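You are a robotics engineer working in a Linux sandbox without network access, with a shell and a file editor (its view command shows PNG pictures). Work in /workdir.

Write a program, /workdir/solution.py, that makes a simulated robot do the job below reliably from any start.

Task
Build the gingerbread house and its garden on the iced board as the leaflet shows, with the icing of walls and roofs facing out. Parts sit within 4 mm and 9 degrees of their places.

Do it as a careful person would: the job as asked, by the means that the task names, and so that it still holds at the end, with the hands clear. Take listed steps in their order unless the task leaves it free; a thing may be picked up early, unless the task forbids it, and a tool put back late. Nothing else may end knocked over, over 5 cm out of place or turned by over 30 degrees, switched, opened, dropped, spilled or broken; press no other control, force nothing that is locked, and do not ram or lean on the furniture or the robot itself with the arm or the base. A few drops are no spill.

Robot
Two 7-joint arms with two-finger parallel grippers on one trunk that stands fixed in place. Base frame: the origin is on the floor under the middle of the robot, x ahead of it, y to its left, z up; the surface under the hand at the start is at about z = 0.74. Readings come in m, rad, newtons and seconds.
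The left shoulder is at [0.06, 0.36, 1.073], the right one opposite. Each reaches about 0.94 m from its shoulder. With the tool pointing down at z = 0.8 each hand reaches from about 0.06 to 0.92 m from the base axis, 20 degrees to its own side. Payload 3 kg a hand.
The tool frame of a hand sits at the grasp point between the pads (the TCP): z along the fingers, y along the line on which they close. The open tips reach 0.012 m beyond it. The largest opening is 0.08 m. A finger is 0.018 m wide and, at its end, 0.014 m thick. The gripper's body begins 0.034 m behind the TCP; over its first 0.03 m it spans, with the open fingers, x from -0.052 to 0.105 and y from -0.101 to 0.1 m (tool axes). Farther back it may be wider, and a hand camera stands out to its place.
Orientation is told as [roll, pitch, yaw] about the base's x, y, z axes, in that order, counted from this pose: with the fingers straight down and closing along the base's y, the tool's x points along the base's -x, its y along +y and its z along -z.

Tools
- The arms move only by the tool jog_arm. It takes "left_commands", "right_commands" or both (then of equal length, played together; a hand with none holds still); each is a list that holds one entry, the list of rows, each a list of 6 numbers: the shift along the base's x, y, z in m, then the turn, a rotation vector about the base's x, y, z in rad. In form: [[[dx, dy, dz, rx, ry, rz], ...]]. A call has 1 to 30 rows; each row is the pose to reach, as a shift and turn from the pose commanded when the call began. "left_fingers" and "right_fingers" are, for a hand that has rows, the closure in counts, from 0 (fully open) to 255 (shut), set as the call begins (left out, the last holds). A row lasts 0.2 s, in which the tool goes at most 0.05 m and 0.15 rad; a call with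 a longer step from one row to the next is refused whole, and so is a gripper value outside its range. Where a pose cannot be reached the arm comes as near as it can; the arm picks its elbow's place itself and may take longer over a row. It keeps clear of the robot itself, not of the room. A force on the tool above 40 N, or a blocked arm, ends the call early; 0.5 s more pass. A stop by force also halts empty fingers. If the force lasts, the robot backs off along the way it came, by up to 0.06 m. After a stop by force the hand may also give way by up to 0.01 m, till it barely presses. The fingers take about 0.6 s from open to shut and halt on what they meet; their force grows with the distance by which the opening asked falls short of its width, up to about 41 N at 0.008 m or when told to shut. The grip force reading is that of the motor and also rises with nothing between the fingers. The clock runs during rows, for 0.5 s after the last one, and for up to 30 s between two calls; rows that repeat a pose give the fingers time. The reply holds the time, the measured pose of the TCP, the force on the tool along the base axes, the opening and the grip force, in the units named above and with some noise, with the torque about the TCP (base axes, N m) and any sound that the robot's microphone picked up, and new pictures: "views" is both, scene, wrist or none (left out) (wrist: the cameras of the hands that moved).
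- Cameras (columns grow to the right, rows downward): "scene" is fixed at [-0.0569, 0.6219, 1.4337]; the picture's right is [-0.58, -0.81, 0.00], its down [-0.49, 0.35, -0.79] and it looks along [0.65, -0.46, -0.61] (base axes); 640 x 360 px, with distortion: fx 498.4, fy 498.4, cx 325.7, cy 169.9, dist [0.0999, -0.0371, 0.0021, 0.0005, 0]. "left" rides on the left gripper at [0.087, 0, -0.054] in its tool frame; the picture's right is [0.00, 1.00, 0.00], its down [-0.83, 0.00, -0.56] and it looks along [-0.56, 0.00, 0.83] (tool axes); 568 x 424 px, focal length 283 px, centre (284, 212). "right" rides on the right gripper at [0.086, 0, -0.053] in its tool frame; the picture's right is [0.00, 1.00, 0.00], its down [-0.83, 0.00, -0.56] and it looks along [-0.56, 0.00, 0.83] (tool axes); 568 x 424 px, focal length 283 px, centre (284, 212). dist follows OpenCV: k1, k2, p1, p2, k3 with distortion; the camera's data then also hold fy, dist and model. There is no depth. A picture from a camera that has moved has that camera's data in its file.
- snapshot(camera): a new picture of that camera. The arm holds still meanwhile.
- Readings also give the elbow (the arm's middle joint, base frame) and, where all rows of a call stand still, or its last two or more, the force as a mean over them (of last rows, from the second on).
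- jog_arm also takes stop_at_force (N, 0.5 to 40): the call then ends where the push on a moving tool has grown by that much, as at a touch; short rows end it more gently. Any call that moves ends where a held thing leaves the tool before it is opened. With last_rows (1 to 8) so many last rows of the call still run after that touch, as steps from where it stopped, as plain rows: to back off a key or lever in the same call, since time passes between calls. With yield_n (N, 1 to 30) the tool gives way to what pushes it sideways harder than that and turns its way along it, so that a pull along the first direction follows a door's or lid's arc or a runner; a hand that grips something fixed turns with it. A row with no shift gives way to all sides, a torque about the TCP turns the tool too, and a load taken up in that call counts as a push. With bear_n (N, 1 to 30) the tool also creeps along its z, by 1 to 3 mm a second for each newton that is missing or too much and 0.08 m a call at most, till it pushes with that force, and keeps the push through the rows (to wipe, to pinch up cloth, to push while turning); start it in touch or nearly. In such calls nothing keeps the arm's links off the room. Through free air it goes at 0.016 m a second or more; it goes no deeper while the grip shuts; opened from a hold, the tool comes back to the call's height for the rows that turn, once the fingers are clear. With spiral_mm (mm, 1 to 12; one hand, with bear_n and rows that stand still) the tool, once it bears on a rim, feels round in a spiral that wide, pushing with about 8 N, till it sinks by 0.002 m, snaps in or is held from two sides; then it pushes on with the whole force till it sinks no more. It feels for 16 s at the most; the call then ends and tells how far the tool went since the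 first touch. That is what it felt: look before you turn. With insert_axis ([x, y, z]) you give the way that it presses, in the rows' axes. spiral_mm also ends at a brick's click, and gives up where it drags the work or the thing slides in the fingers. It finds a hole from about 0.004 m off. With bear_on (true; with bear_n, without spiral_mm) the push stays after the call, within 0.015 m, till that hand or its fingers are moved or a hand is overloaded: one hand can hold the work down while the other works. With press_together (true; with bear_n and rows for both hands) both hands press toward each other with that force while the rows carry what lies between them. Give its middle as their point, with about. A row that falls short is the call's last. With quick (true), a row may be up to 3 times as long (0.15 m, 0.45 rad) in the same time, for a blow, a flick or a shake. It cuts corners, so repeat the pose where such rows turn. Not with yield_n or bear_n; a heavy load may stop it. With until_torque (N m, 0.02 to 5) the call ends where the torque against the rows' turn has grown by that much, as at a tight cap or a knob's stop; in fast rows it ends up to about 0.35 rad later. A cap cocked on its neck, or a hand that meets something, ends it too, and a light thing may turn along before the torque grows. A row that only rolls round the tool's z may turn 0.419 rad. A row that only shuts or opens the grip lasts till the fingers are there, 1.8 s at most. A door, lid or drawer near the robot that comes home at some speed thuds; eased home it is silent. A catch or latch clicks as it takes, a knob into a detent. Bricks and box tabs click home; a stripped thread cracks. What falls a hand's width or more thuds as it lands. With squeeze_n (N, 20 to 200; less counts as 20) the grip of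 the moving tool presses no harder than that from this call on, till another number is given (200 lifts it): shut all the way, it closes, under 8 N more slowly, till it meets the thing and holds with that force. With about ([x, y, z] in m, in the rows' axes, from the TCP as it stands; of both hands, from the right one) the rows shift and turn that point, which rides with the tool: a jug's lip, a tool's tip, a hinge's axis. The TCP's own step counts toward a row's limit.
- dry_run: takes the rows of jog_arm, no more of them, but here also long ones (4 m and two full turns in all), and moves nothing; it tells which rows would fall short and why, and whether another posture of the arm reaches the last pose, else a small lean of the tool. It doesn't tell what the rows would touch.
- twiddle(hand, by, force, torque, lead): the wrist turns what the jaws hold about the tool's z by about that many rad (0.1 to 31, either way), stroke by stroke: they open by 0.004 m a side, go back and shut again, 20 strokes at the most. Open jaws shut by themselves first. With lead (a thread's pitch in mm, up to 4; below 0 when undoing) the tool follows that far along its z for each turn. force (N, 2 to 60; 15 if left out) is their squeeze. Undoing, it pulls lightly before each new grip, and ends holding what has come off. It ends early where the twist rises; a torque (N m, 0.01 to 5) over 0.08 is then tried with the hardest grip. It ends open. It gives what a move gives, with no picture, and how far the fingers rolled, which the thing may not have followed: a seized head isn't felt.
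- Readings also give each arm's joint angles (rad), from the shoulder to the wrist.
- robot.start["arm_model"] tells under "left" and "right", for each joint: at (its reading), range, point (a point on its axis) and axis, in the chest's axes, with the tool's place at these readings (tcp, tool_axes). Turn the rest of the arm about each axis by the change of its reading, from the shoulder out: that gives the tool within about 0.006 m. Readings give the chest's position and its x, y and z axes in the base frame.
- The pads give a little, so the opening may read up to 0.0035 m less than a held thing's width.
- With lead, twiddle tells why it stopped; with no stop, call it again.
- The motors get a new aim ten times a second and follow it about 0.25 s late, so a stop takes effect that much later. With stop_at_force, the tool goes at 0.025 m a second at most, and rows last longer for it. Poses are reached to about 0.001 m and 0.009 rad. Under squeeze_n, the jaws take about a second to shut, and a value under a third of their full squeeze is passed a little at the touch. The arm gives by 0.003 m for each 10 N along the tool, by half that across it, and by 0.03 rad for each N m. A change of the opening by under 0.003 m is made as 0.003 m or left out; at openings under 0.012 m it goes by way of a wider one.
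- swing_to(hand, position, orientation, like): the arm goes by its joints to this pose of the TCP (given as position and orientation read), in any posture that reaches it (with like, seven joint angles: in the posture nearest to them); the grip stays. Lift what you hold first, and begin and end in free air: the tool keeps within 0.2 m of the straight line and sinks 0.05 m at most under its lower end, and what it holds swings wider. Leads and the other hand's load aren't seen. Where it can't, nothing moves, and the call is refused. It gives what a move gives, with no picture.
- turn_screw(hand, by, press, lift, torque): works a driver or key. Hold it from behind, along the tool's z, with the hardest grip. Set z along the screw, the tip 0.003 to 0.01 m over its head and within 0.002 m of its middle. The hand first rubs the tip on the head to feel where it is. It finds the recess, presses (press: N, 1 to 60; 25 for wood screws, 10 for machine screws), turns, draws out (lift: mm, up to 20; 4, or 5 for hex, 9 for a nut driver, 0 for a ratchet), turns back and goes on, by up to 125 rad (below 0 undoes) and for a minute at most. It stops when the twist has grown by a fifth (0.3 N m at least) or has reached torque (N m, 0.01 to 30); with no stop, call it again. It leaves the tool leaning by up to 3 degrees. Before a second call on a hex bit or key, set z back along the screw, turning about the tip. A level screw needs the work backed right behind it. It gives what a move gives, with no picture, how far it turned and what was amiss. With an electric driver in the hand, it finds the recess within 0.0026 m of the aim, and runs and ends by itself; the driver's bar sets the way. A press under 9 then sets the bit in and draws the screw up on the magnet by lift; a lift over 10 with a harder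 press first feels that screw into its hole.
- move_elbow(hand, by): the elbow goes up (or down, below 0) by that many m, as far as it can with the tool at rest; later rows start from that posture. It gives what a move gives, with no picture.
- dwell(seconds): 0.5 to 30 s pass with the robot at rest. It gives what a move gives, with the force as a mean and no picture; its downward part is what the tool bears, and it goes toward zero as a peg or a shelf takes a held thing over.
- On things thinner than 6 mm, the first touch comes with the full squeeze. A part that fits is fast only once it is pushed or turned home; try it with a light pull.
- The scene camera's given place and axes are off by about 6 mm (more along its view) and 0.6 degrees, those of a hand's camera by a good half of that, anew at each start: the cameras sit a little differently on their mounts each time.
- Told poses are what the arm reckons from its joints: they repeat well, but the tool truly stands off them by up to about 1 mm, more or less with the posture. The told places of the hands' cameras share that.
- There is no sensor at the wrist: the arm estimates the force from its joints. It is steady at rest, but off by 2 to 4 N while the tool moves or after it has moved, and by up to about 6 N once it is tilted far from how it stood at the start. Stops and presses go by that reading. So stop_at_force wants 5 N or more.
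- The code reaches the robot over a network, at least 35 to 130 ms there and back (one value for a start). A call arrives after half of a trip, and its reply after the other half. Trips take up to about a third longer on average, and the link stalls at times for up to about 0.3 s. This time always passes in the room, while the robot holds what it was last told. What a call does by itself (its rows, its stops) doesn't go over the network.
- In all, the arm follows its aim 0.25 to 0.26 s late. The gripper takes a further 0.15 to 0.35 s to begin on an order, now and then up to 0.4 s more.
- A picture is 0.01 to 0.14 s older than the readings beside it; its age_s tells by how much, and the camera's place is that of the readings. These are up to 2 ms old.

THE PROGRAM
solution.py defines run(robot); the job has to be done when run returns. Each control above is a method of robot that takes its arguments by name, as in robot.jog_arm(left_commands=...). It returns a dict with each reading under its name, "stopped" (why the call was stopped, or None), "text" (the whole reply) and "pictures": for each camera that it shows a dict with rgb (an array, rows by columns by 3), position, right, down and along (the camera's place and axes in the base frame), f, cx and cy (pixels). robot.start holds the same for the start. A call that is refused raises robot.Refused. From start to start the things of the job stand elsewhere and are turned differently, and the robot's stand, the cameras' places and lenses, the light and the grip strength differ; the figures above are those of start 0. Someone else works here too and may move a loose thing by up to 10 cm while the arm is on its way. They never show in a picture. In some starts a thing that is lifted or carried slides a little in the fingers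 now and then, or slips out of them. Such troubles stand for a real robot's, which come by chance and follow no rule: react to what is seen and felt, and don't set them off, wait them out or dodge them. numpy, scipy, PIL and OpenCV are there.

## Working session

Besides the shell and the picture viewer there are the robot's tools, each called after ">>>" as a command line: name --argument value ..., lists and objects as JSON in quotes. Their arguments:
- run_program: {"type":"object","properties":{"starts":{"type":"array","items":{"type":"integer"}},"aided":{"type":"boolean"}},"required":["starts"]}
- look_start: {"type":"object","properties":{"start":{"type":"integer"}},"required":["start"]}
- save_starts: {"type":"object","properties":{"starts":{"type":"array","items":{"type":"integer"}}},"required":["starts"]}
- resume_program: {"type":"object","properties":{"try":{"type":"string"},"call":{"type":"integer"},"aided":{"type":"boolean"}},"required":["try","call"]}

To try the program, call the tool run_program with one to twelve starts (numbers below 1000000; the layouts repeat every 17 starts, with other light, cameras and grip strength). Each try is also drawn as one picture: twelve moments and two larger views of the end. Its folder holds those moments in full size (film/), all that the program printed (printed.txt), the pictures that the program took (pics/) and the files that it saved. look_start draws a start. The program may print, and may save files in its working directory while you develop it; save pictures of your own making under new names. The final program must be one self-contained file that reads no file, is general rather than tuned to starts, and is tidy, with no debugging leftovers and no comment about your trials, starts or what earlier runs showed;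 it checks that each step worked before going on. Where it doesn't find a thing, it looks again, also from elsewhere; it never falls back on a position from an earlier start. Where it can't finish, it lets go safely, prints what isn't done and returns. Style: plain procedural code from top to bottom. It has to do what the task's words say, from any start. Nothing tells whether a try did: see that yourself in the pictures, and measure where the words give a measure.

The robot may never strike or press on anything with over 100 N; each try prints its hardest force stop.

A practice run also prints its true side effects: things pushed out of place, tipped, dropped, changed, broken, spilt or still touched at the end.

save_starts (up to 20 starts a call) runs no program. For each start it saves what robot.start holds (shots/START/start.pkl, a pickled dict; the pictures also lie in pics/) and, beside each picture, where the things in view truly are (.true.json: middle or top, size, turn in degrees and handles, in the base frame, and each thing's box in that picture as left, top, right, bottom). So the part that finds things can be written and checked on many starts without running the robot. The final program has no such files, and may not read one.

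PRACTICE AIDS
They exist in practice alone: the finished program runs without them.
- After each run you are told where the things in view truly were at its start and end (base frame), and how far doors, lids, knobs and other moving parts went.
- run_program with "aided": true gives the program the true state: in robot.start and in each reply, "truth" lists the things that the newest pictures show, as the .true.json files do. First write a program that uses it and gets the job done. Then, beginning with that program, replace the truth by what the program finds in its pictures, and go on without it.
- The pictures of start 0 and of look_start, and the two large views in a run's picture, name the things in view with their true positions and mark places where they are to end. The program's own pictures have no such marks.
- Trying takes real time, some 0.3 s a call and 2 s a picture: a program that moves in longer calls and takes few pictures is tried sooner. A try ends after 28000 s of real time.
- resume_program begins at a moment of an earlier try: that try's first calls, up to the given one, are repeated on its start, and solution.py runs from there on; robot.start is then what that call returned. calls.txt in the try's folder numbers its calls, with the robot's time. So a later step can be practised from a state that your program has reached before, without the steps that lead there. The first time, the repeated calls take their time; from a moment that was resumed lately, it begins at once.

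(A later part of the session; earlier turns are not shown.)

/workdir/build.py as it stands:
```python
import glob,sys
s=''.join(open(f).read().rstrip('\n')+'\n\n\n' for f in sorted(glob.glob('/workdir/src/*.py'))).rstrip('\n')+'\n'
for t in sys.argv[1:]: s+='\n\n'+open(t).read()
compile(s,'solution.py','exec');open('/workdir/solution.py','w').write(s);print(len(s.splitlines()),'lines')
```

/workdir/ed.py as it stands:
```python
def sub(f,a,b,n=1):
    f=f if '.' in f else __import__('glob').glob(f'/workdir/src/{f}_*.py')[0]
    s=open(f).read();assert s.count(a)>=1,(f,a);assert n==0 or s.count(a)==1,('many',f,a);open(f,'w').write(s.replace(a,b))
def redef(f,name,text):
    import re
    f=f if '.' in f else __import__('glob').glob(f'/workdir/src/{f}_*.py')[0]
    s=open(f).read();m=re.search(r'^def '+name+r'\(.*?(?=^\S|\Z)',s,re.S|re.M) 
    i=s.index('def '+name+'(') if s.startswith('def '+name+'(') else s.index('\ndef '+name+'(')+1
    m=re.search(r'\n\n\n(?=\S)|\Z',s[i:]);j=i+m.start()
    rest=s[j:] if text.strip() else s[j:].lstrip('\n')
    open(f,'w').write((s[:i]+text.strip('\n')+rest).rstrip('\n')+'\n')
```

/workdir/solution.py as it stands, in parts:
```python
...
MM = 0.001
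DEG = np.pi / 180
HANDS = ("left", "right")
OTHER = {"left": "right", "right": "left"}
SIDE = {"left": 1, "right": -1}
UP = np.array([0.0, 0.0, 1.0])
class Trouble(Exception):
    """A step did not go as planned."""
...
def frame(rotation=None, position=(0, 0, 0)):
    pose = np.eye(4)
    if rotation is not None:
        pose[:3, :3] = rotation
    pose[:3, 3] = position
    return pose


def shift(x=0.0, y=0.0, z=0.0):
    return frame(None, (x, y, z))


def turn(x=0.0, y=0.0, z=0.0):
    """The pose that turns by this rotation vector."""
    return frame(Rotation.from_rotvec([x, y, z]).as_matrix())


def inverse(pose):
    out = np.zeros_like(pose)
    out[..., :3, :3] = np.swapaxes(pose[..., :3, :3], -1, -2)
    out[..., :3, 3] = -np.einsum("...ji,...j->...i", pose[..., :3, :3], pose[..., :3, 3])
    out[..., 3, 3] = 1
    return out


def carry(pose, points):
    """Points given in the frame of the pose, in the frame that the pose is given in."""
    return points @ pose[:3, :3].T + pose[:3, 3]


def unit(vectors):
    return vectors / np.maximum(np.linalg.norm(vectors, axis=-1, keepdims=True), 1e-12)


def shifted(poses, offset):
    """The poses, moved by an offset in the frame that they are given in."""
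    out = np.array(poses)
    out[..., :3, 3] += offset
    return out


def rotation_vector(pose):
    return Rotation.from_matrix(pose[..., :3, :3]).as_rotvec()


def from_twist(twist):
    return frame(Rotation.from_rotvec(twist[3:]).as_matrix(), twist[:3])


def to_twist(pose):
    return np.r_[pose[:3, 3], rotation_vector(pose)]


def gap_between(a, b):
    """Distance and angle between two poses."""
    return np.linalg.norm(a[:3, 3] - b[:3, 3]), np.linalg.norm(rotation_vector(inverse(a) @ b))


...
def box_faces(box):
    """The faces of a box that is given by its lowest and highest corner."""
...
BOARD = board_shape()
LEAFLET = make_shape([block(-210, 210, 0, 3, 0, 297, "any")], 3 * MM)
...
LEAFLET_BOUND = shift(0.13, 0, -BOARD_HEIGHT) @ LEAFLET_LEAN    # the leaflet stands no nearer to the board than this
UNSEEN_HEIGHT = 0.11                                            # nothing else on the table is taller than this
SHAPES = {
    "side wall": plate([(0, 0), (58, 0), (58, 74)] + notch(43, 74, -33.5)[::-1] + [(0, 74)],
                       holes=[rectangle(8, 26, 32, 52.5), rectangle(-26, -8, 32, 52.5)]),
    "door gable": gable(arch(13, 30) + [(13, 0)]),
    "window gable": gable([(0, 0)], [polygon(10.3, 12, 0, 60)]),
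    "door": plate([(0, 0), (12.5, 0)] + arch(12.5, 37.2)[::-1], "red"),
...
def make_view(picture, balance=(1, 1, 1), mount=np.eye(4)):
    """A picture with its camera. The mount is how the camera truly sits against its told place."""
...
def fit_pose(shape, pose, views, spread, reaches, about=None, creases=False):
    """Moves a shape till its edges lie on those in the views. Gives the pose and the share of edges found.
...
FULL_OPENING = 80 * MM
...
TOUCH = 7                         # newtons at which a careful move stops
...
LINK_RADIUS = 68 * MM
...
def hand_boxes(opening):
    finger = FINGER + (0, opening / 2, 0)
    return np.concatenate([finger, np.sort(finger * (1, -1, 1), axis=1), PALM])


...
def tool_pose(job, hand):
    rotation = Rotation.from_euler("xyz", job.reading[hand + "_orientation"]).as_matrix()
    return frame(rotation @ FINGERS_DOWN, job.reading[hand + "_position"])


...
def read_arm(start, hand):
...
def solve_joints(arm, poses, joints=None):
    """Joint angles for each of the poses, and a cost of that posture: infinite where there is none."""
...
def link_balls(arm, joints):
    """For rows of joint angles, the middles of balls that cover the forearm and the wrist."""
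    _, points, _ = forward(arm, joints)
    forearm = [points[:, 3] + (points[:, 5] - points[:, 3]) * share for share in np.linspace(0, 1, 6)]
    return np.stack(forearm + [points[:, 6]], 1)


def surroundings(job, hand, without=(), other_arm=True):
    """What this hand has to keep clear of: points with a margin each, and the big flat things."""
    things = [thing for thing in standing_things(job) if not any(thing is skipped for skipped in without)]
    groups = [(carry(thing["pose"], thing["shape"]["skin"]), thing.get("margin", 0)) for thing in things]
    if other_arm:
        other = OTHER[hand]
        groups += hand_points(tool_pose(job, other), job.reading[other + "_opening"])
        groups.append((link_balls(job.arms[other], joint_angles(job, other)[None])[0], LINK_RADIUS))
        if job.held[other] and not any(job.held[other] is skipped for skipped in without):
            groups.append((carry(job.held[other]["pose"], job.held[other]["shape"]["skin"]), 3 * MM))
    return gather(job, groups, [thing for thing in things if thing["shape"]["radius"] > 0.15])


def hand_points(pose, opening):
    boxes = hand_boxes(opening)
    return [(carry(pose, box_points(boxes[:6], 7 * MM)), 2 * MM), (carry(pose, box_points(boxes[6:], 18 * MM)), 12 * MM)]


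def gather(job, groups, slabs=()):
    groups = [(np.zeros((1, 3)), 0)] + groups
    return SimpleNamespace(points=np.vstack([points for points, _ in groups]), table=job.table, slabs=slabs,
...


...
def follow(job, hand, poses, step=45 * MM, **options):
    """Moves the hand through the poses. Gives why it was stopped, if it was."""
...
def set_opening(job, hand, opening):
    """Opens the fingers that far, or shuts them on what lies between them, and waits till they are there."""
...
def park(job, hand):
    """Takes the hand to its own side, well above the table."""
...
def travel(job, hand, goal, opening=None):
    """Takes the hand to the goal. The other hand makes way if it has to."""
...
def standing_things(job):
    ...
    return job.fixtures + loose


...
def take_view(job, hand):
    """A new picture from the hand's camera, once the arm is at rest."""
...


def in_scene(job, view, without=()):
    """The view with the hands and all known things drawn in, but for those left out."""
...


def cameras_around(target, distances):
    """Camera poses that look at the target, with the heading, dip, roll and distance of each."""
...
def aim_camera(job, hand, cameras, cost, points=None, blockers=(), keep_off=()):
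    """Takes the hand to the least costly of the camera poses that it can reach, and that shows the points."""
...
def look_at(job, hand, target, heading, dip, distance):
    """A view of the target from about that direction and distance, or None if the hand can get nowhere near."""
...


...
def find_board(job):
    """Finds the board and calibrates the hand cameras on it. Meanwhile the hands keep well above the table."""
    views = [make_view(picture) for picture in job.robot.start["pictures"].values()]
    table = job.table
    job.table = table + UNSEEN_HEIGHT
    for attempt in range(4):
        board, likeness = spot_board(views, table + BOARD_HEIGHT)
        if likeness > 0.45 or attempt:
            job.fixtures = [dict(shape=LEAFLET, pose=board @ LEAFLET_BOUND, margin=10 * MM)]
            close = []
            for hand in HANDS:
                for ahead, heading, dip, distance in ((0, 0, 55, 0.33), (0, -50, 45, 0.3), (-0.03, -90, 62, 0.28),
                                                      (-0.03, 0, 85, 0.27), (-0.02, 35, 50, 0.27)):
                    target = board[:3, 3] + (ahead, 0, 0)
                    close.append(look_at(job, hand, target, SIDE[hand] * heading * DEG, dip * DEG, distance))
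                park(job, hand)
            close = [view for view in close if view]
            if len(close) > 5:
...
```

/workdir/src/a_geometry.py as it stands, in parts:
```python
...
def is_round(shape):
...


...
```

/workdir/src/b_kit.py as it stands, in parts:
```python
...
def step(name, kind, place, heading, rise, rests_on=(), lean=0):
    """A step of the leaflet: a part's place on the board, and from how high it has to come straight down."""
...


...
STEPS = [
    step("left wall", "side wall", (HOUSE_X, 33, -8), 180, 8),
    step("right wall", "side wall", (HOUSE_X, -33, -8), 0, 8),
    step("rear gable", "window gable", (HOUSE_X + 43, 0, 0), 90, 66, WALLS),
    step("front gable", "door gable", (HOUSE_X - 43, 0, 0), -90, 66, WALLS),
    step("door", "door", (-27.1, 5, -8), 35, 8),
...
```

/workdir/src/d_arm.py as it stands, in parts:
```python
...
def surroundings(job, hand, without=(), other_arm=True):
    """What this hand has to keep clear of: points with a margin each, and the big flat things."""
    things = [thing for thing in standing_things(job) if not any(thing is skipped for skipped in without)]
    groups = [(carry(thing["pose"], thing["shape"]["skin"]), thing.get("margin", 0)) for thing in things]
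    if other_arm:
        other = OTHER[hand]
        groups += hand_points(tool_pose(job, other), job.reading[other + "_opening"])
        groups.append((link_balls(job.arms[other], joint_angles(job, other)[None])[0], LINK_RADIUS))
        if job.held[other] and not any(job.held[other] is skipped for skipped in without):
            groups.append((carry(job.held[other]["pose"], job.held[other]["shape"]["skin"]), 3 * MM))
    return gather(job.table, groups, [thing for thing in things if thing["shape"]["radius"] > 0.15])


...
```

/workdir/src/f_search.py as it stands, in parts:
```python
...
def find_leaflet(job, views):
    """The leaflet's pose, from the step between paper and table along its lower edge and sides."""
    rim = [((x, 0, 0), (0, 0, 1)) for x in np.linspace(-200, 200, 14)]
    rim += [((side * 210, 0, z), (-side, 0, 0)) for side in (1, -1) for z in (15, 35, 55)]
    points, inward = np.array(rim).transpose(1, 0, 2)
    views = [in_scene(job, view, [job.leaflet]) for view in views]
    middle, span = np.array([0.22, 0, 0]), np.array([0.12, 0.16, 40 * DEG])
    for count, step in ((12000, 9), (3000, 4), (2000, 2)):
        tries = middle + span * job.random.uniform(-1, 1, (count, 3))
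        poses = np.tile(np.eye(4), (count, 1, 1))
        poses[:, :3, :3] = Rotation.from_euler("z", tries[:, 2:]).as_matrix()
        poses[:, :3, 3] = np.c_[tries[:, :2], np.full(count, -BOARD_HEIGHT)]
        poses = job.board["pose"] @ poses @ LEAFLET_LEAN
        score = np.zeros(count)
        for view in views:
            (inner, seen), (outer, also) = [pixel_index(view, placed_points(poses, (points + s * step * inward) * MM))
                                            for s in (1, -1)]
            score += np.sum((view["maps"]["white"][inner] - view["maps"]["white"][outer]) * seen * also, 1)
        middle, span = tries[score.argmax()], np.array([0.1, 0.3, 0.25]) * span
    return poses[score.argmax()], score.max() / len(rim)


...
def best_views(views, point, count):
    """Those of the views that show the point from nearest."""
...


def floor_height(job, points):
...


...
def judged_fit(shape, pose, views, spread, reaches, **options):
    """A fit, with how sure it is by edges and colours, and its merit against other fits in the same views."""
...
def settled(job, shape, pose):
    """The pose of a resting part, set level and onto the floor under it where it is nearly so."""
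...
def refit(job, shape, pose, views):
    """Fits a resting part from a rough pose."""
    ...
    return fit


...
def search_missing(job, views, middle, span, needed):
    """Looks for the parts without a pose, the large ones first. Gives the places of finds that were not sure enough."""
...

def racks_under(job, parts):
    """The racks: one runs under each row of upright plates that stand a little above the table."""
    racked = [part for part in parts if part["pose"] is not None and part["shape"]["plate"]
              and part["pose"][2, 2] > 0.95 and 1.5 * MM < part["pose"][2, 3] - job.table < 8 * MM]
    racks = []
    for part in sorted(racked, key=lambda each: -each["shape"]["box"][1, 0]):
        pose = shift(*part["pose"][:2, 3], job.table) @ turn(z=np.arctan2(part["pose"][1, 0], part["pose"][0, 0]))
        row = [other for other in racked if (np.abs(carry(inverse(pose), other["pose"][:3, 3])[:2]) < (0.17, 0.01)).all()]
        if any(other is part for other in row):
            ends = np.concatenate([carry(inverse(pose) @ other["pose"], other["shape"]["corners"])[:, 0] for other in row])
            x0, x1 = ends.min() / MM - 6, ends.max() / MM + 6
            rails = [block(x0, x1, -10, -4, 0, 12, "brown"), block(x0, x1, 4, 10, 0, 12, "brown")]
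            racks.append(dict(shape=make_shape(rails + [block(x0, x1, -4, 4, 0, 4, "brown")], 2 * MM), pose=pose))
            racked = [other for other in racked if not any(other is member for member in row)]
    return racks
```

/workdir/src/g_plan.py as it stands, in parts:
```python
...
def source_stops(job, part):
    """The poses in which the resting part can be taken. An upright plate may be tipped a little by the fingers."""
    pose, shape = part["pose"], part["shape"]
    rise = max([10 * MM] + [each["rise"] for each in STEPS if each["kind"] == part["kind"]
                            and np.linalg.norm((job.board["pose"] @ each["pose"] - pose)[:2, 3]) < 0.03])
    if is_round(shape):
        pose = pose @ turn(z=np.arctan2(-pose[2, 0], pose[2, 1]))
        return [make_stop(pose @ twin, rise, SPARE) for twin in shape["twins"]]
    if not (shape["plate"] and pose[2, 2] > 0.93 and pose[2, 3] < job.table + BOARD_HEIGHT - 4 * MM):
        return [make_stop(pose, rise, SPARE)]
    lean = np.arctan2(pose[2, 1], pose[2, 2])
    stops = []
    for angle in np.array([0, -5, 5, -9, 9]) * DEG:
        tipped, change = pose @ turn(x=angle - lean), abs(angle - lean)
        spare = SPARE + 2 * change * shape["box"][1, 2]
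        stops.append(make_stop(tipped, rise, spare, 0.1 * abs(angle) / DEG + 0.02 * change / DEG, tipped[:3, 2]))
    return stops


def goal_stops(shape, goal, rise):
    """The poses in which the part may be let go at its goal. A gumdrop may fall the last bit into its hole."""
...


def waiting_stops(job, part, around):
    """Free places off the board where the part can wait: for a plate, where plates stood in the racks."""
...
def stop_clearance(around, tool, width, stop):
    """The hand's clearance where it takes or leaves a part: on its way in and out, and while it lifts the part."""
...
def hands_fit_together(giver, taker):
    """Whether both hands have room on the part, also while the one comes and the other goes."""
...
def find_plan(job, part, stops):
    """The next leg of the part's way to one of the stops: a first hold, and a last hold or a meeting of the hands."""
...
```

```bash
cd /workdir && export OMP_NUM_THREADS=1 OPENBLAS_NUM_THREADS=1 && cat > src/h_track.py <<'EOF'
# ---------------------------------------------------------------------------------------------------
# Keeping track of the parts
# ---------------------------------------------------------------------------------------------------

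SEATED = 3 * MM, 6 * DEG          # how near its place a part has to be seen
WIDE_LOOKS = [(0.04, 0.33, 0, 45, 0.38), (-0.08, 0.36, 0, 80, 0.33), (0.05, 0.38, 75, 48, 0.35),
              (0.17, 0.33, 10, 80, 0.3), (0.07, 0.33, -75, 48, 0.36)]
WIDER_LOOKS = [(-0.1, 0.12, -20, 75, 0.3), (0.15, 0.12, -30, 65, 0.3), (0.1, 0.55, 40, 60, 0.33),
               (-0.1, 0.55, 40, 75, 0.33), (-0.02, 0.3, 130, 60, 0.3)]


def middle_of(part):
    return carry(part["pose"], part["shape"]["middle"])


def missing_parts(job):
    return [part for part in job.parts if part["pose"] is None]


def parts_near(job, point, radius):
    return [part for part in standing_things(job)[len(job.fixtures):]
            if np.linalg.norm(middle_of(part) - point) < radius + part["shape"]["radius"]]


def nearest_twin(shape, pose, goal):
    """Of all poses that serve as the goal, the one that is turned most like the pose."""
    if is_round(shape):
        relative = inverse(goal) @ pose
        return goal @ turn(z=np.arctan2(relative[1, 0] - relative[0, 1], relative[0, 0] + relative[1, 1]))
    return min((goal @ twin for twin in shape["twins"]), key=lambda twin: gap_between(twin, pose)[1])


def misfit(shape, pose, goal):
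    """How far a part's middle is from where it should be, and by what angle the part is turned."""
    centre = shift(*shape["middle"])
    return gap_between(pose @ centre, nearest_twin(shape, pose, goal) @ centre)


def part_in_place(job, step):
    for part in standing_things(job)[len(job.fixtures):]:
        if part["kind"] == step["kind"]:
            distance, angle = misfit(part["shape"], part["pose"], job.board["pose"] @ step["pose"])
            if distance < SEATED[0] and angle < SEATED[1]:
                return part
    return None


def on_board(job, view):
    """The view with its camera set right by the board's edges. The arms know their pose less well than that."""
    spread = np.repeat([0.7 * MM, 0.002], 3)
    seen = fit_pose(BOARD, job.board["pose"], [in_scene(job, view, [job.board])], spread, (5, 3, 2, 2), view["camera"])[0]
    return dict(view, camera=job.board["pose"] @ inverse(seen) @ view["camera"], by_arm=view["camera"])


def look_around(job, point, looks=((-70, 42), (0, 80), (15, 42), (90, 50)), distance=0.24):
    """Views of a point from several sides, by the free hands."""
    views = []
    for hand in [hand for hand in HANDS if not job.held[hand]]:
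        if not job.held[OTHER[hand]]:
            park(job, OTHER[hand])
        views += [look_at(job, hand, point, SIDE[hand] * heading * DEG, dip * DEG, distance) for heading, dip in looks]
    return [on_board(job, view) for view in views if view]


def look_over_table(job, looks):
    """Views of the table on both sides of the board."""
    views = []
    for hand in [hand for hand in HANDS if not job.held[hand]]:
        for ahead, out, heading, dip, distance in looks:
            target = np.r_[job.board["pose"][:2, 3] + (ahead, SIDE[hand] * out), job.table + 0.02]
            views.append(look_at(job, hand, target, SIDE[hand] * heading * DEG, dip * DEG, distance))
        park(job, hand)
    return [view for view in views if view]


def review(job, part, views, doubt):
    """Checks a resting part in the views. It gets a new pose if it has moved, and none if it is plainly not there."""
    shape, pose = part["shape"], part["pose"]
    views = best_views([in_scene(job, view, [part]) for view in views], middle_of(part), 6)
    stayed = judged_fit(shape, pose, views, np.repeat([0.2 * MM, 0.004], 3), (2, 2))
    if stayed.sureness > SURE or stayed.evidence < 40:
        return
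    starts = [pose] + [pose @ turn(x=angle * DEG) for angle in (-12, 12) if shape["plate"]]
    moved = max((refit(job, shape, start, views) for start in starts), key=lambda fit: fit.merit)
    if moved.sureness > max(LIKELY, stayed.sureness + 0.15):
        part["pose"] = settled(job, shape, moved.pose)
    elif stayed.sureness < doubt:
        part["pose"] = None


def search_near(job, point, views):
    """Looks for missing parts around a point, in views of it, and checks the other parts there."""
    hints = []
    for doubt, needed in ((0.08, SURE), (0.2, LIKELY)):
        for part in parts_near(job, point, 0.1):
            review(job, part, views, doubt)
        hints = search_missing(job, views, point, np.array([0.16, 0.16, 0.16]), needed)
    return hints


def find_parts(job, places=()):
    """Looks at the places, and then farther afield, till no part is missing."""
    places, looks = list(places), [WIDE_LOOKS, WIDER_LOOKS]
    for _ in range(10):
        if places:
            place = places.pop(0)
            hints = search_near(job, place, look_around(job, place))
            places += [hint for hint in hints if np.linalg.norm(hint - place) > 0.05][:1]
        elif looks and missing_parts(job):
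            job.overview += look_over_table(job, looks.pop(0))
            places = search_table(job)
        if not missing_parts(job):
            break
    job.overview = []


def search_table(job):
    return search_missing(job, job.overview, job.board["pose"][:3, 3] + (0.03, 0, 0), np.array([0.3, 0.7, 0.1]), SURE)


def survey(job):
    """Finds the board, the leaflet, the racks and all parts."""
    close = find_board(job)
    job.overview = look_over_table(job, WIDE_LOOKS)
    job.leaflet.update(pose=find_leaflet(job, close + job.overview[::len(WIDE_LOOKS)]), margin=3 * MM)
    job.overview += close[::3]
    search_table(job)
    job.fixtures += racks_under(job, job.parts)
    if missing_parts(job):
        find_parts(job, search_table(job))
        job.fixtures[2:] = racks_under(job, job.parts)
    job.overview = []
EOF
cat > src/i_work.py <<'EOF'
# ---------------------------------------------------------------------------------------------------
# Taking, passing and placing a part
# ---------------------------------------------------------------------------------------------------

ABOVE_MOUTH = 3 * MM              # where a part stops for a last look before it goes in
ABOVE_SEAT = 0.6 * MM             # where it is let go: a part that is pressed down springs over
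FEEL = np.array([(0, 0), (0, 0), (0, 1), (0, -1), (1, 0), (-1, 0), (0, 2), (0, -2)]) * 0.9 * MM


def watch(job, hold, shape, also=None):
    """Aims the free hand's camera at the hold's stop, from another side than the camera of the hand that works there."""
    hand, stop = OTHER[hold.hand], hold.stop
    tool = stop.pose @ hold.grip
    keep_off = []
    for each in [hold] + [also] * (also is not None):
        at = each.stop.pose @ each.grip
        tools = np.array([at, shifted(at, each.stop.lift), at @ shift(z=-STAND_OFF)])
        balls = link_balls(job.arms[each.hand], solve_joints(job.arms[each.hand], tools, np.tile(each.joints, (3, 1)))[0])
        groups = [group for pose in tools for group in hand_points(pose, each.width + each.stop.spare)]
        groups.append((carry(shifted(each.stop.pose, each.stop.lift), shape["skin"]), 15 * MM))
        keep_off.append(gather(job.table, groups + [(balls.reshape(-1, 3), LINK_RADIUS)]))
    target = carry(stop.pose, shape["middle"]) + stop.up * stop.rise / 2
    cameras = cameras_around(target, np.array([0.19, 0.24, 0.3, 0.38]))
    own = unit(target - (tool @ job.lens[hold.hand])[:3, 3])
    cost = 1.5 * (cameras.along @ own) ** 2 + 1.5 * np.abs(np.log(cameras.distance / 0.19)) + 0.1 * np.abs(cameras.roll)
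    cost += np.abs(cameras.dip - 35 * DEG) + shape["plate"] * (1 - np.abs(cameras.along @ stop.pose[:3, 1]))
    points = carry(shifted(stop.pose, stop.up * (stop.rise + ABOVE_MOUTH)), shape["skin"][::7])
    points = np.vstack([points, points - stop.up * stop.rise]) + unit(-own * (1, 1, 0)) * 0
    blockers = [(thing["shape"]["faces"], thing["pose"]) for thing in parts_near(job, target, 0.2)]
    blockers.append(([face for box in hand_boxes(hold.width) for face in box_faces(box)], shifted(tool, stop.up * stop.rise)))
    job.watching = (hand, job.aim[hand], stop.pose) if aim_camera(job, hand, cameras, cost, points, blockers, keep_off) else None
    if job.watching:
        job.watching = hand, job.aim[hand], stop.pose


def is_watching(job, hold):
    return (job.watching and job.watching[0] == OTHER[hold.hand] and gap_between(job.watching[2], hold.stop.pose)[0] < 0.01
            and gap_between(job.watching[1], job.aim[job.watching[0]])[0] < 0.01)


def fit_held(job, hand, views):
    """Fits the part that the hand holds. It may have slid and turned between the pads."""
    part, shape = job.held[hand], job.held[hand]["shape"]
    tool = tool_pose(job, hand)
    for view in views:
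        if view["hand"] == hand and "by_arm" in view:
            tool = view["camera"] @ inverse(view["by_arm"]) @ tool
    pose = tool @ job.in_hand[hand]
    views = [in_scene(job, view, [part]) for view in views]
    spread = np.array([4 * MM, 0.7 * MM, 4 * MM, 0.015, 0.07, 0.015])
    fits = [judged_fit(shape, pose, views, spread, (5, 4, 3, 2, 2, 2), about=tool, creases=True)]
    while len(fits) < 16 and max(fit.sureness for fit in fits) < (0.75 if len(fits) < 5 else SURE):
        slid = tool @ from_twist(job.random.normal(size=6) * spread * (1, 0, 1, 0, 1, 0) * len(fits) / 6) @ job.in_hand[hand]
        fits.append(judged_fit(shape, slid, views, spread, (10, 8, 5, 4, 3, 2, 2, 2), about=tool, creases=True))
    return max(fits, key=lambda fit: fit.sureness * fit.merit)


def measure_held(job, hand):
    """Sees with both cameras where the held part is against the board."""
    fit = fit_held(job, hand, [on_board(job, take_view(job, each)) for each in (hand, OTHER[hand])])
    if fit.sureness < 0.25:
        raise Trouble(f"the {job.held[hand]['kind']} is not seen well in the {hand} hand")
    job.held[hand]["pose"] = fit.pose
    job.in_hand[hand] = inverse(tool_pose(job, hand)) @ fit.pose


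def close_on(job, part, hold, tool):
    """Comes in along the fingers, with care, and shuts them on the part."""
    hand = hold.hand
    stopped = follow(job, hand, [tool @ shift(z=-35 * MM), tool @ shift(z=-15 * MM)], 5 * MM, stop_at_force=TOUCH)
    stopped = stopped or follow(job, hand, [tool], 2 * MM, stop_at_force=TOUCH)
    if stopped and gap_between(job.aim[hand], tool)[0] < 4 * MM:
        stopped = follow(job, hand, [job.aim[hand] @ shift(z=-0.7 * MM)])
    if not stopped:
        opening = set_opening(job, hand, 0)
        if -4.5 * MM < opening - hold.width < 3 * MM:
            job.held[hand], job.width[hand] = part, hold.width
            job.in_hand[hand] = inverse(hold.grip) @ shift(*hold.grip[:3, :3] @ ((inverse(job.aim[hand]) @ tool)[:3, 3] * (1, 0, 1)))
            return
        set_opening(job, hand, hold.width + SPARE)
    follow(job, hand, [tool @ shift(z=-STAND_OFF)], 10 * MM)
    raise Trouble(f"the {hand} hand did not get hold of the {part['kind']}: {stopped or 'wrong width'}")


def take(job, part, hold):
    """Looks at the resting part from close by, grips it and lifts it."""
    hand, stop, shape = hold.hand, hold.stop, part["shape"]
    travel(job, hand, stop.pose @ hold.grip @ shift(z=-STAND_OFF), min(hold.width + stop.spare, FULL_OPENING))
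    views = [in_scene(job, take_view(job, hand), [part])]
    fit = judged_fit(shape, part["pose"], views, np.array([2 * MM, 2 * MM, 0.7 * MM, 0.015, 0.015, 0.03]),
                     (10, 8, 5, 4, 3, 2, 2, 2), about=shift(*middle_of(part)), creases=True)
    if fit.sureness < LIKELY or gap_between(fit.pose, part["pose"])[0] > 5 * MM:
        raise Trouble(f"the {part['kind']} is not where it was")
    change = fit.pose @ inverse(part["pose"])
    if is_round(shape) or not shape["plate"]:
        change = shift(*carry(change, middle_of(part)) - middle_of(part))
    part["pose"] = change @ part["pose"]
    if is_racked(job, part):
        job.stands.append(shift(*part["pose"][:2, 3], job.table + RACK_FLOOR) @ turn(z=heading_of(part["pose"])))
    close_on(job, part, hold, change @ stop.pose @ hold.grip)
    stopped = follow(job, hand, [shifted(job.aim[hand], stop.lift)], 5 * MM, stop_at_force=2 * TOUCH)
    if stopped:
        let_go(job, hand)
        raise Trouble(f"the {part['kind']} is stuck: {stopped}")


def let_go(job, hand, spare=RELEASE):
    """Opens the fingers a little, and draws them back."""
    job.held[hand] = None
    set_opening(job, hand, job.width[hand] + spare)
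    follow(job, hand, [job.aim[hand] @ shift(z=-STAND_OFF)], 8 * MM)


def hand_over(job, part, giver, taker, meeting):
    """Passes the part from the giving hand to the taker's hold."""
    park(job, taker.hand)
    travel(job, giver, meeting @ inverse(job.in_hand[giver]))
    travel(job, taker.hand, meeting @ taker.grip @ shift(z=-STAND_OFF), min(taker.width + SPARE, FULL_OPENING))
    fit = fit_held(job, giver, [take_view(job, hand) for hand in (giver, taker.hand)])
    if fit.sureness < 0.25:
        raise Trouble(f"the {part['kind']} is not seen well in the {giver} hand")
    job.in_hand[giver] = inverse(tool_pose(job, giver)) @ fit.pose
    if not hands_fit_together(SimpleNamespace(grip=inverse(job.in_hand[giver]), width=job.width[giver]), taker):
        raise Trouble(f"the {part['kind']} has slid in the {giver} hand")
    close_on(job, part, taker, fit.pose @ taker.grip)
    let_go(job, giver, SPARE)
    park(job, giver)


def bring_to(job, hand, pose):
    """The tool's pose that brings the held part to this pose. The hand first turns, if that is worth it."""
    part = job.held[hand]
    pose = nearest_twin(part["shape"], part["pose"], pose)
    if gap_between(pose, part["pose"])[1] * part["shape"]["radius"] > 0.4 * MM:
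        turned = frame(pose[:3, :3], part["pose"][:3, 3] + 1 * MM * UP) @ inverse(job.in_hand[hand])
        follow(job, hand, [turned], 5 * MM)
    return frame(job.aim[hand][:3, :3], tool_pose(job, hand)[:3, 3] + pose[:3, 3] - part["pose"][:3, 3])


def put(job, part, hold):
    """Carries the part to the hold's stop, sets it in by sight and touch, and lets go."""
    hand, stop, shape = hold.hand, hold.stop, part["shape"]
    travel(job, hand, shifted(stop.pose, stop.lift) @ inverse(job.in_hand[hand]))
    if not is_watching(job, hold):
        watch(job, hold, shape)
    measure_held(job, hand)
    around = surroundings(job, hand, [part], other_arm=False)
    for feel in FEEL:
        if stop_clearance(around, stop.pose @ inverse(job.in_hand[hand]), hold.width, stop) < -1 * MM:
            raise Trouble(f"the {part['kind']} has slid too far in the {hand} hand")
        seat = stop.pose @ shift(*feel * shape["plate"])
        mouth = shifted(seat, stop.up * (stop.rise + ABOVE_MOUTH))
        for _ in range(3):
            follow(job, hand, [bring_to(job, hand, mouth)], 4 * MM, stop_at_force=TOUCH)
            measure_held(job, hand)
            if corner_gap(shape, part["pose"], mouth) < 2 * MM:
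                break
        above = bring_to(job, hand, mouth)
        if follow(job, hand, [above, shifted(above, stop.up * (ABOVE_SEAT - stop.rise - ABOVE_MOUTH))], 2 * MM, stop_at_force=TOUCH):
            follow(job, hand, [shifted(job.aim[hand], ABOVE_SEAT * UP)])
        measure_held(job, hand)
        if corner_gap(shape, part["pose"], stop.pose) < 3.5 * MM:
            let_go(job, hand)
            return
        follow(job, hand, [shifted(above, 4 * MM * stop.up)], 5 * MM, stop_at_force=2 * TOUCH)
        measure_held(job, hand)
    raise Trouble(f"the {part['kind']} does not go in")


def corner_gap(shape, pose, goal):
    """The farthest that any corner of the part is from where it should be."""
    corners = [carry(each, shape["corners"]) for each in (pose, nearest_twin(shape, pose, goal))]
    return np.linalg.norm(corners[0] - corners[1], axis=1).max()


def check_placed(job, part, hand):
    """Sees how the part that was just let go has come to rest, and whether its neighbours have stayed."""
    views = [on_board(job, take_view(job, each)) for each in (hand, OTHER[hand])]
    seen = [in_scene(job, view, [part]) for view in views]
    fit = judged_fit(part["shape"], part["pose"], seen, np.repeat([2 * MM, 0.04], 3), (7, 5, 4, 3, 2, 2), creases=True)
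    if fit.sureness < LIKELY:
        raise Trouble(f"the {part['kind']} has not stayed where it was let go")
    part["pose"] = settled(job, part["shape"], fit.pose)
    for other in parts_near(job, middle_of(part), 0.08):
        review(job, other, views, 0.08)


def move_part(job, part, stops):
    """Makes one leg of the part's way to one of the stops."""
    plan = find_plan(job, part, stops)
    if plan is None:
        raise Trouble(f"no way was found to move the {part['kind']}")
    hand = plan.first.hand
    try:
        if not job.held[hand]:
            if plan.last:
                watch(job, plan.last, part["shape"], plan.first)
            take(job, part, plan.first)
        if plan.last:
            put(job, part, plan.last)
            check_placed(job, part, hand)
        else:
            hand_over(job, part, hand, plan.taker, plan.meeting)
    except Trouble:
        job.setbacks[hand] += [hold.stop.pose @ hold.grip for hold in (plan.first, plan.last) if hasattr(hold, "stop")]
        raise
EOF
cat > src/z_main.py <<'EOF'
# ---------------------------------------------------------------------------------------------------
# The job
# ---------------------------------------------------------------------------------------------------

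LEGS = 14                         # how many moves are spent on one step at the most


def new_job(robot):
    start = robot.start
    job = SimpleNamespace(robot=robot, reading=start, table=0.74, board=None, leaflet=None, fixtures=[], stands=[],
                          parts=[dict(kind=step["kind"], shape=SHAPES[step["kind"]], pose=None) for step in STEPS],
                          held=dict.fromkeys(HANDS), in_hand={}, width={}, watching=None, overview=[],
                          setbacks={hand: [] for hand in HANDS}, random=np.random.default_rng(1),
                          arms={hand: read_arm(start, hand) for hand in HANDS},
                          mount=dict.fromkeys(HANDS, np.eye(4)), balance=dict.fromkeys(HANDS, (1, 1, 1)))
    job.aim = {hand: tool_pose(job, hand) for hand in HANDS}
    job.lens = {hand: inverse(job.aim[hand]) @ make_view(start["pictures"][hand])["told"] for hand in HANDS}
    return job


def goal_on_supports(job, step):
    """The step's goal, shifted toward where the parts that it rests on truly stand."""
    goal = job.board["pose"] @ step["pose"]
    mouth = goal[:3, 3] + step["rise"] * UP / 2
    offsets = [np.zeros(3)]
    for support in [each for each in STEPS if each["name"] in step["rests_on"]]:
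        part = part_in_place(job, support)
        meant = nearest_twin(part["shape"], part["pose"], job.board["pose"] @ support["pose"])
        offsets += [carry(part["pose"] @ inverse(meant), mouth) - mouth] * 2
    return shifted(goal, np.mean(offsets, 0) * (1, 1, 0))


def spare_parts(job):
    """The parts that are known but not in their place."""
    placed = [part_in_place(job, step) for step in STEPS]
    return [part for part in job.parts if part["pose"] is not None and not any(part is each for each in placed)]


def next_move(job, step):
    """The part to move for this step, and its stops. What lies loose on the board is cleared off first."""
    goal = goal_on_supports(job, step)
    spare = spare_parts(job)
    fitting = [part for part in spare if part["kind"] == step["kind"]]
    part = min(fitting, default=None, key=lambda each: np.linalg.norm(middle_of(each) - goal[:3, 3])
               - (np.linalg.norm(middle_of(each)[:2] - goal[:2, 3]) < 0.05) - 2 * step["pose"][1, 3] * middle_of(each)[1])
    loose = [each for each in spare if each is not part and floor_height(job, middle_of(each)) > job.table
             and not any(np.linalg.norm((job.board["pose"] @ other["pose"] - each["pose"])[:3, 3]) < 6 * MM
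                         for other in STEPS if other["kind"] == each["kind"])]
    held = [each for each in job.held.values() if each]
    mover = (held + sorted(loose, key=lambda each: -middle_of(each)[2]) + [part])[0]
    if mover is None:
        raise Trouble(f"no {step['kind']} was found")
    if mover["kind"] == step["kind"] and (not loose or mover is part and not held or held):
        return mover, goal_stops(mover["shape"], goal, step["rise"])
    return mover, waiting_stops(job, mover, surroundings(job, "left", [mover], other_arm=False))


def work_on(job, step):
    """One move toward the step. After any trouble the place is looked over again."""
    part, stops = next_move(job, step)
    try:
        move_part(job, part, stops)
    except Trouble as trouble:
        print(f"{step['name']}: {trouble}")
        if not any(job.held.values()):
            place = np.r_[middle_of(part)[:2], floor_height(job, middle_of(part)) + 0.02]
            if isinstance(trouble, Dropped):
                part["pose"] = None
            find_parts(job, [place])


def open_steps(job):
    return [step for step in STEPS if not part_in_place(job, step)]


def build(job):
    """Works through the leaflet's steps in their order, and goes back to any that has come undone."""
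    legs = dict.fromkeys([step["name"] for step in STEPS], 0)
    looked_over = False
    while True:
        undone = [step["name"] for step in open_steps(job)]
        steps = [step for step in open_steps(job) if legs[step["name"]] < LEGS and not set(step["rests_on"]) & set(undone)]
        if steps:
            legs[steps[0]["name"]] += 1
            looked_over = False
            try:
                work_on(job, steps[0])
            except Trouble as trouble:
                print(f"{steps[0]['name']}: {trouble}")
        elif looked_over:
            return
        else:
            views = look_around(job, job.board["pose"][:3, 3] + 0.03 * UP, ((-80, 35), (-25, 35), (10, 70)), 0.3)
            for part in parts_near(job, job.board["pose"][:3, 3], 0.18):
                review(job, part, views, 0.15)
            if missing_parts(job):
                find_parts(job, [job.board["pose"][:3, 3]])
            looked_over = True


def run(robot):
    job = new_job(robot)
    try:
        survey(job)
        build(job)
    except Trouble as trouble:
        print(trouble)
    for hand in HANDS:
        park(job, hand)
    undone = [step["name"] for step in (open_steps(job) if job.board else STEPS)]
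    print("Not done: " + ", ".join(undone) if undone else "The house and its garden are built.")
EOF
python - <<'EOF'
from ed import *
sub('e','''    table = job.table
    job.table = table + UNSEEN_HEIGHT
    for attempt''','''    table = job.table
    for attempt''')
sub('e','''            job.fixtures = [dict(shape=LEAFLET, pose=board @ LEAFLET_BOUND, margin=10 * MM)]
''','''            job.leaflet = dict(shape=LEAFLET, pose=board @ LEAFLET_BOUND, margin=10 * MM)
            job.fixtures = [job.leaflet]
''')
sub('e','''on it. Meanwhile the hands keep well above the table."""''','''on it."""''')
sub('d','''    return gather(job.table, groups, [thing''','''    return gather(job.table + UNSEEN_HEIGHT * bool(missing_parts(job)), groups, [thing''')
sub('d','''the big flat things."""''','''the big flat things.

    While a part is missing, that includes all the room in which it could stand."""''')
sub('f','''    return poses[score.argmax()], score.max() / len(rim)''','''    return poses[score.argmax()]''')
sub('f','''def racks_under(job, parts):
    """The racks: one runs under each row of upright plates that stand a little above the table."""
    racked = [part for part in parts if part["pose"] is not None and part["shape"]["plate"]
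              and part["pose"][2, 2] > 0.95 and 1.5 * MM < part["pose"][2, 3] - job.table < 8 * MM]
''','''def is_racked(job, part):
    return (part["pose"] is not None and part["shape"]["plate"] and part["pose"][2, 2] > 0.95
            and 1.5 * MM < part["pose"][2, 3] - job.table < 8 * MM)


def racks_under(job, parts):
    """The racks: one runs under each row of upright plates that stand a little above the table."""
    racked = [part for part in parts if is_racked(job, part)]
''')
sub('f','turn(z=np.arctan2(part["pose"][1, 0], part["pose"][0, 0]))','turn(z=heading_of(part["pose"]))')
sub('a','''def from_twist(''','''def heading_of(pose):
    return np.arctan2(pose[1, 0], pose[0, 0])


def from_twist(''')
sub('i','''    job.watching = (hand, job.aim[hand], stop.pose) if aim_camera(job, hand, cameras, cost, points, blockers, keep_off) else None
    if job.watching:
        job.watching = hand, job.aim[hand], stop.pose
''','''    aimed = aim_camera(job, hand, cameras, cost, points, blockers, keep_off)
    job.watching = (hand, job.aim[hand], stop.pose) if aimed else None
''')
sub('i',' + unit(-own * (1, 1, 0)) * 0','')
sub('i','''    if is_round(shape) or not shape["plate"]:
        change''','''    if is_round(shape):
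        change''')
EOF
cat > tail_log.py <<'EOF'
import pickle,time,traceback,json
np.set_printoptions(suppress=True,linewidth=200,precision=2)
LOG=open('log.txt','w');CNT=[0];JOB=[None];ONLY=globals().get('ONLY',99);SAVE=globals().get('SAVE',True)
def log(*a):
    j=JOB[0];print(f"[{CNT[0]} {j.reading['t'] if j else 0:.0f}s]",*a,file=LOG,flush=True)
def slim(v): return {k:x for k,x in v.items() if k not in('image','maps','depth','known','gains')}
def state(job):
    return dict(parts=[(p['kind'],p['pose']) for p in job.parts],held={h:[i for i,p in enumerate(job.parts) if p is job.held[h]] for h in HANDS},in_hand=dict(job.in_hand),width=dict(job.width),board=job.board and job.board['pose'],table=job.table,
      leaflet=job.leaflet and job.leaflet['pose'],racks=[(f['pose'],f['shape']['box']) for f in job.fixtures[2:]],stands=list(job.stands),mount=job.mount,balance=job.balance,lens=job.lens,arms=job.arms,aim=dict(job.aim),setbacks=job.setbacks,
      reading={k:v for k,v in job.reading.items() if k!='pictures'},calls=CNT[0])
def dump(name,job,views=(),**k):
    if SAVE:
        vs=[]
        for v in views:
            v=slim(v);p=dict(v['picture']);p['rgb']=cv2.imencode('.jpg',p['rgb'][...,::-1],[1,97,cv2.IMWRITE_JPEG_SAMPLING_FACTOR,cv2.IMWRITE_JPEG_SAMPLING_FACTOR_444])[1];v['picture']=p;vs.append(v)
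        pickle.dump(dict(state(job),views=vs,**k),open(f'd{CNT[0]:04d}_{name}.pkl','wb'))
def tw(T): t=to_twist(T);return f"{(t[:3]*1000).round(1)}{np.degrees(t[3:]).round(1)}"
def rel(a,b): return f"{((a[:3,3]-b[:3,3])*1000).round(1)}{np.degrees(rotation_vector(a@inverse(b))).round(1)}"
def tru(job,part,pose):
    T=[t for t in job.reading.get('truth') or [] if part['kind'].split()[-1] in t['name']]
    if not T: return ''
    c=carry(pose,part['shape']['corners']);c=(c.min(0)+c.max(0))/2;t=min(T,key=lambda t:np.linalg.norm(c-t['centre']))
    return f" TRUE{((np.array(t['centre'])-c)*1000).round(1)} yaw{t['yaw']} tilt{t['tilt']}"
def desc(h,base=None):
    T=(h.stop.pose if base is None else base)@h.grip if base is not None or hasattr(h,'stop') else h.grip
    return f"{h.hand[0]} w{h.width*1000:.0f} p{(h.grip[:3,3]*1000).round().astype(int)} z{T[:3,2].round(2)} c{h.cost:.1f}"+(f" g{h.gap*1000:.1f} s{h.stop.cost:.1f}" if hasattr(h,'gap') else '')
def wrap(name,before=None,after=None):
    f=globals()[name]
    def g(*a,**k):
        c=before(*a,**k) if before else None;t0=time.process_time()
        r=f(*a,**k)
        if after: after(r,time.process_time()-t0,*a,**k)
        return r
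    globals()[name]=g
class Spy:
    def __init__(s,r): s.r=r;s.start=r.start;s.Refused=r.Refused
    def __getattr__(s,n):
        def f(**k):
            CNT[0]+=1;r=getattr(s.r,n)(**k)
            if n=='jog_arm' and r['stopped']:
                h='left' if 'left_commands' in k else 'right';log('  STOP',h,r['stopped'][:70],'F',r[h+'_ft_force'],'at',r[h+'_position'])
            return r
        return f
GOAL=[None]
wrap('find_plan',None,lambda P,t,job,part,stops:(dump('plan',job,part=[i for i,p in enumerate(job.parts) if p is part][0],stops=stops),log('PLAN',part['kind'],f'{t:.0f}s',P and (desc(P.first)+' > '+(desc(P.last)+(' GOAL' if any(P.last.stop is s for s in stops) else ' REST') if P.last else 'MEET '+desc(P.taker,P.meeting)+str(P.meeting[:3,3]))))))
wrap('put',lambda job,part,hold:GOAL.__setitem__(0,hold.stop.pose))
wrap('watch',None,lambda r,t,job,hold,*a:log('  watch',job.watching and tw(job.watching[1]@job.lens[job.watching[0]])))
def _held(fit,t,job,hand,views):
    p=job.held[hand];dump('held',job,views,hand=hand,fit=fit.pose)
    g=GOAL[0] if GOAL[0] is not None else fit.pose
    log(f"  held s{fit.sureness:.2f} n{fit.evidence} {t:.1f}s change",rel(fit.pose,tool_pose(job,hand)@job.in_hand[hand]),'goal',rel(fit.pose,nearest_twin(p['shape'],fit.pose,g)),tru(job,p,fit.pose))
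wrap('fit_held',None,_held)
LAST=[None]
wrap('judged_fit',None,lambda r,t,shape,pose,*a,**k:LAST.__setitem__(0,(r,pose)))
def _tv(v,t,job,hand): VIEWS.append(v);del VIEWS[:-2]
VIEWS=[];wrap('take_view',None,_tv)
def _co(job,part,hold,tool):
    r,p=LAST[0];dump('grip',job,VIEWS[-1:],fit=r.pose,start=p,kind=part['kind']);log(f"  grip s{r.sureness:.2f} n{r.evidence}",rel(r.pose,p),tru(job,part,r.pose))
wrap('close_on',_co,lambda r,t,job,part,hold,tool:log('  opening',job.reading[hold.hand+'_opening'],'F',job.reading[hold.hand+'_ft_force']))
def _cp(r,t,job,part,hand):
    dump('placed',job,VIEWS);log('  PLACED',part['kind'],part['pose'] is not None and (rel(part['pose'],nearest_twin(part['shape'],part['pose'],GOAL[0]))+tru(job,part,part['pose'])))
wrap('check_placed',None,_cp)
_review=review
def review(job,part,views,doubt):
    old=part['pose'];_review(job,part,views,doubt)
    if part['pose'] is not old: log('  REVIEW',part['kind'],'lost' if part['pose'] is None else rel(part['pose'],old),f"s{LAST[0][0].sureness:.2f}")
wrap('search_near',lambda job,point,views:dump('near',job,views,point=point),lambda r,t,job,point,views:log('  NEAR',point,f'{t:.0f}s missing',[p['kind'] for p in missing_parts(job)],len(r)))
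wrap('search_table',lambda job:dump('table',job,job.overview),lambda r,t,job:log('  TABLE',f'{t:.0f}s missing',[p['kind'] for p in missing_parts(job)],len(r)))
wrap('search',None,lambda r,t,job,shape,*a:log('    search',[k for k in SHAPES if SHAPES[k] is shape][0],r and f"s{r.sureness:.2f} {tw(r.pose)}") if job.stands or r is None or r.sureness<.6 else None)
_init=Trouble.__init__
def _ti(s,*a):
    _init(s,*a);log('TROUBLE',*a,LAST[0] and f"s{LAST[0][0].sureness:.2f} n{LAST[0][0].evidence}")
    if JOB[0].board: dump('trouble',JOB[0],VIEWS,fit=LAST[0] and LAST[0][0].pose)
Trouble.__init__=_ti
wrap('new_job',None,lambda job,t,robot:JOB.__setitem__(0,job))
def _wo(job,step):
    if STEPS.index(step)>=ONLY if False else [s['name'] for s in STEPS].index(step['name'])>=ONLY: raise SystemError('only')
    log('STEP',step['name'])
wrap('work_on',_wo)
_run=run
def run(robot):
    t0=time.time()
    try: _run(Spy(robot))
    except SystemError: pass
    except Exception: log(traceback.format_exc());print(traceback.format_exc()[-600:])
    job=JOB[0];dump('end',job);print(f'{CNT[0]} calls {time.time()-t0:.0f}s real {time.process_time():.0f}s cpu')
    if job.board:
        for st in STEPS:
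            ps=[p for p in job.parts if p['kind']==st['kind'] and p['pose'] is not None];g=job.board['pose']@st['pose']
            if ps: p=min(ps,key=lambda p:misfit(p['shape'],p['pose'],g)[0]);log('END',st['name'],rel(p['pose'],nearest_twin(p['shape'],p['pose'],g)))
EOF
echo "ONLY=5" > cfg.py; python build.py cfg.py tail_log.py && python -m pyflakes solution.py 2>&1 | head
```

```text
2201 lines
python3.13: No module named pyflakes
```

>>> run_program --starts '[22,9]' --aided true

```text
start 22: the program ran to its end; ended at 550 s after 286 calls; force stops 0; side effects: none; picture: runs/013_start22/film.png
truly, at the start (base frame, m): gingerbread side wall middle [0.68, 0.245, 0.781], turned -90.0 degrees; gingerbread side wall middle [0.68, -0.245, 0.781], turned -90.0 degrees; gingerbread door gable middle [0.755, 0.245, 0.796], turned -90.0 degrees; gingerbread window gable middle [0.755, -0.245, 0.796], turned -90.0 degrees; gingerbread roof middle [0.492, 0.261, 0.75], turned -33.0 degrees; gingerbread roof middle [0.481, -0.249, 0.75], turned 166.0 degrees; gingerbread ridge middle [0.61, 0.245, 0.763], turned -90.0 degrees; gingerbread chimney middle [0.835, 0.345, 0.76], turned 43.0 degrees; gingerbread door middle [0.54, -0.41, 0.769], turned -90.0 degrees; tall fir foot middle [0.68, 0.385, 0.788], turned -90.0 degrees; tall fir tip middle [0.755, 0.385, 0.79], turned -90.0 degrees; short fir foot middle [0.68, -0.385, 0.776], turned -90.0 degrees; short fir tip middle [0.755, -0.385, 0.777], turned -90.0 degrees; gingerbread fence middle [0.61, -0.22, 0.764], turned -90.0 degrees; gingerbread fence middle [0.61, -0.33, 0.764], turned -90.0 degrees; gumdrop middle [0.439, 0.41, 0.752], turned -3.0 degrees
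truly, at the end (base frame, m): gingerbread side wall middle [0.66, 0.033, 0.791], turned -180.0 degrees; gingerbread side wall middle [0.659, -0.034, 0.791], turned 0.0 degrees; gingerbread door gable middle [0.617, 0.0, 0.814], turned -91.0 degrees; gingerbread window gable middle [0.703, 0.0, 0.814], turned 90.0 degrees; gingerbread roof middle [0.492, 0.261, 0.75], turned -33.0 degrees; gingerbread roof middle [0.481, -0.249, 0.75], turned 166.0 degrees; gingerbread ridge middle [0.61, 0.245, 0.763], turned -90.0 degrees; gingerbread chimney middle [0.835, 0.345, 0.76], turned 43.0 degrees; gingerbread door middle [0.592, 0.005, 0.779], turned 35.0 degrees; tall fir foot middle [0.68, 0.385, 0.788], turned -90.0 degrees; tall fir tip middle [0.755, 0.385, 0.79], turned -90.0 degrees; short fir tip middle [0.755, -0.385, 0.777], turned -90.0 degrees; gingerbread fence middle [0.61, -0.22, 0.764], turned -90.0 degrees; gingerbread fence middle [0.61, -0.33, 0.764], turned -90.0 degrees; gumdrop middle [0.439, 0.41, 0.752], turned -3.0 degrees; gumdrop middle [0.48, 0.404, 0.752], turned -109.0 degrees
rear gable: the window gable is not where it was
286 calls 765s real 139s cpu

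start 9: the program ran to its end; ended at 811 s after 468 calls; force stops 6, the hardest at 56 N; side effects: none; picture: runs/013_start9/film.png
truly, at the start (base frame, m): gingerbread side wall middle [0.78, 0.445, 0.781], turned -90.0 degrees; gingerbread side wall middle [0.78, -0.045, 0.781], turned -90.0 degrees; gingerbread door gable middle [0.855, 0.445, 0.796], turned -90.0 degrees; gingerbread window gable middle [0.855, -0.045, 0.796], turned -90.0 degrees; gingerbread roof middle [0.616, 0.45, 0.75], turned 138.0 degrees; gingerbread roof middle [0.605, -0.059, 0.75], turned -53.0 degrees; gingerbread ridge middle [0.71, 0.445, 0.763], turned -90.0 degrees; gingerbread chimney middle [0.612, 0.594, 0.76], turned 60.0 degrees; gingerbread door middle [0.64, -0.21, 0.769], turned -90.0 degrees; tall fir foot middle [0.78, 0.585, 0.788], turned -90.0 degrees; tall fir tip middle [0.855, 0.585, 0.79], turned -90.0 degrees; short fir foot middle [0.78, -0.185, 0.776], turned -90.0 degrees; short fir tip middle [0.855, -0.185, 0.777], turned -90.0 degrees; gingerbread fence middle [0.71, -0.02, 0.764], turned -90.0 degrees; gingerbread fence middle [0.71, -0.13, 0.764], turned -90.0 degrees; gumdrop middle [0.632, 0.671, 0.752], turned -58.0 degrees
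truly, at the end (base frame, m): gingerbread side wall middle [0.76, 0.233, 0.791], turned -180.0 degrees; gingerbread side wall middle [0.76, 0.167, 0.791], turned 0.0 degrees; gingerbread door gable middle [0.717, 0.199, 0.814], turned -90.0 degrees; gingerbread window gable middle [0.803, 0.199, 0.814], turned 90.0 degrees; gingerbread roof middle [0.616, 0.45, 0.75], turned 138.0 degrees; gingerbread roof middle [0.605, -0.059, 0.75], turned -53.0 degrees; gingerbread ridge middle [0.71, 0.445, 0.763], turned -90.0 degrees; gingerbread chimney middle [0.612, 0.594, 0.76], turned 60.0 degrees; gingerbread door middle [0.693, 0.204, 0.779], turned 36.0 degrees; tall fir foot middle [0.78, 0.585, 0.788], turned -90.0 degrees; tall fir tip middle [0.855, 0.585, 0.79], turned -90.0 degrees; short fir foot middle [0.78, -0.185, 0.776], turned -90.0 degrees; short fir tip middle [0.855, -0.185, 0.777], turned -90.0 degrees; gingerbread fence middle [0.71, -0.02, 0.764], turned -90.0 degrees; gumdrop middle [0.632, 0.671, 0.752], turned -58.0 degrees; gumdrop middle [0.56, 0.266, 0.752], turned 123.0 degrees
left wall: the side wall is not where it was
rear gable: the left hand was stopped on its way: out of reach
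rear gable: the right hand was stopped on its way: stopped in row 3 (left hand): the force on the tool passed its limit at 54 N (the readings are from after the stop) (hand on the other arm); the commanded pose is now the measured one
rear gable: the left hand was stopped on its way: out of reach
rear gable: the right hand was stopped on its way: stopped in row 3 (left hand): the force on the tool passed its limit at 55 N (the readings are from after the stop) (hand on the other arm); the commanded pose is now the measured one
rear gable: the right hand was stopped on its way: stopped in row 3 (left hand): the force on the tool passed its limit at 53 N (the readings are from after the stop) (hand on the other arm); the commanded pose is now the measured one
rear gable: the right hand was stopped on its way: stopped in row 3 (right hand): the force on the tool passed its limit at 55 N (the readings are from after the stop) (hand on the other arm); the commanded pose is now the measured one
rear gable: the right hand was stopped on its way: stopped in row 3 (right hand): the force on the tool passed its limit at 53 N (the readings are from after the stop) (hand on the other arm); the commanded pose is now the measured one
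rear gable: the right hand was stopped on its way: stopped in row 3 (left hand): the force on the tool passed its limit at 56 N (the readings are from after the stop) (hand on the other arm); the commanded pose is now the measured one
rear gable: the right hand was stopped on its way: out of reach
rear gable: the left hand was stopped on its way: out of reach
door: the door does not go in
468 calls 1279s real 185s cpu
```

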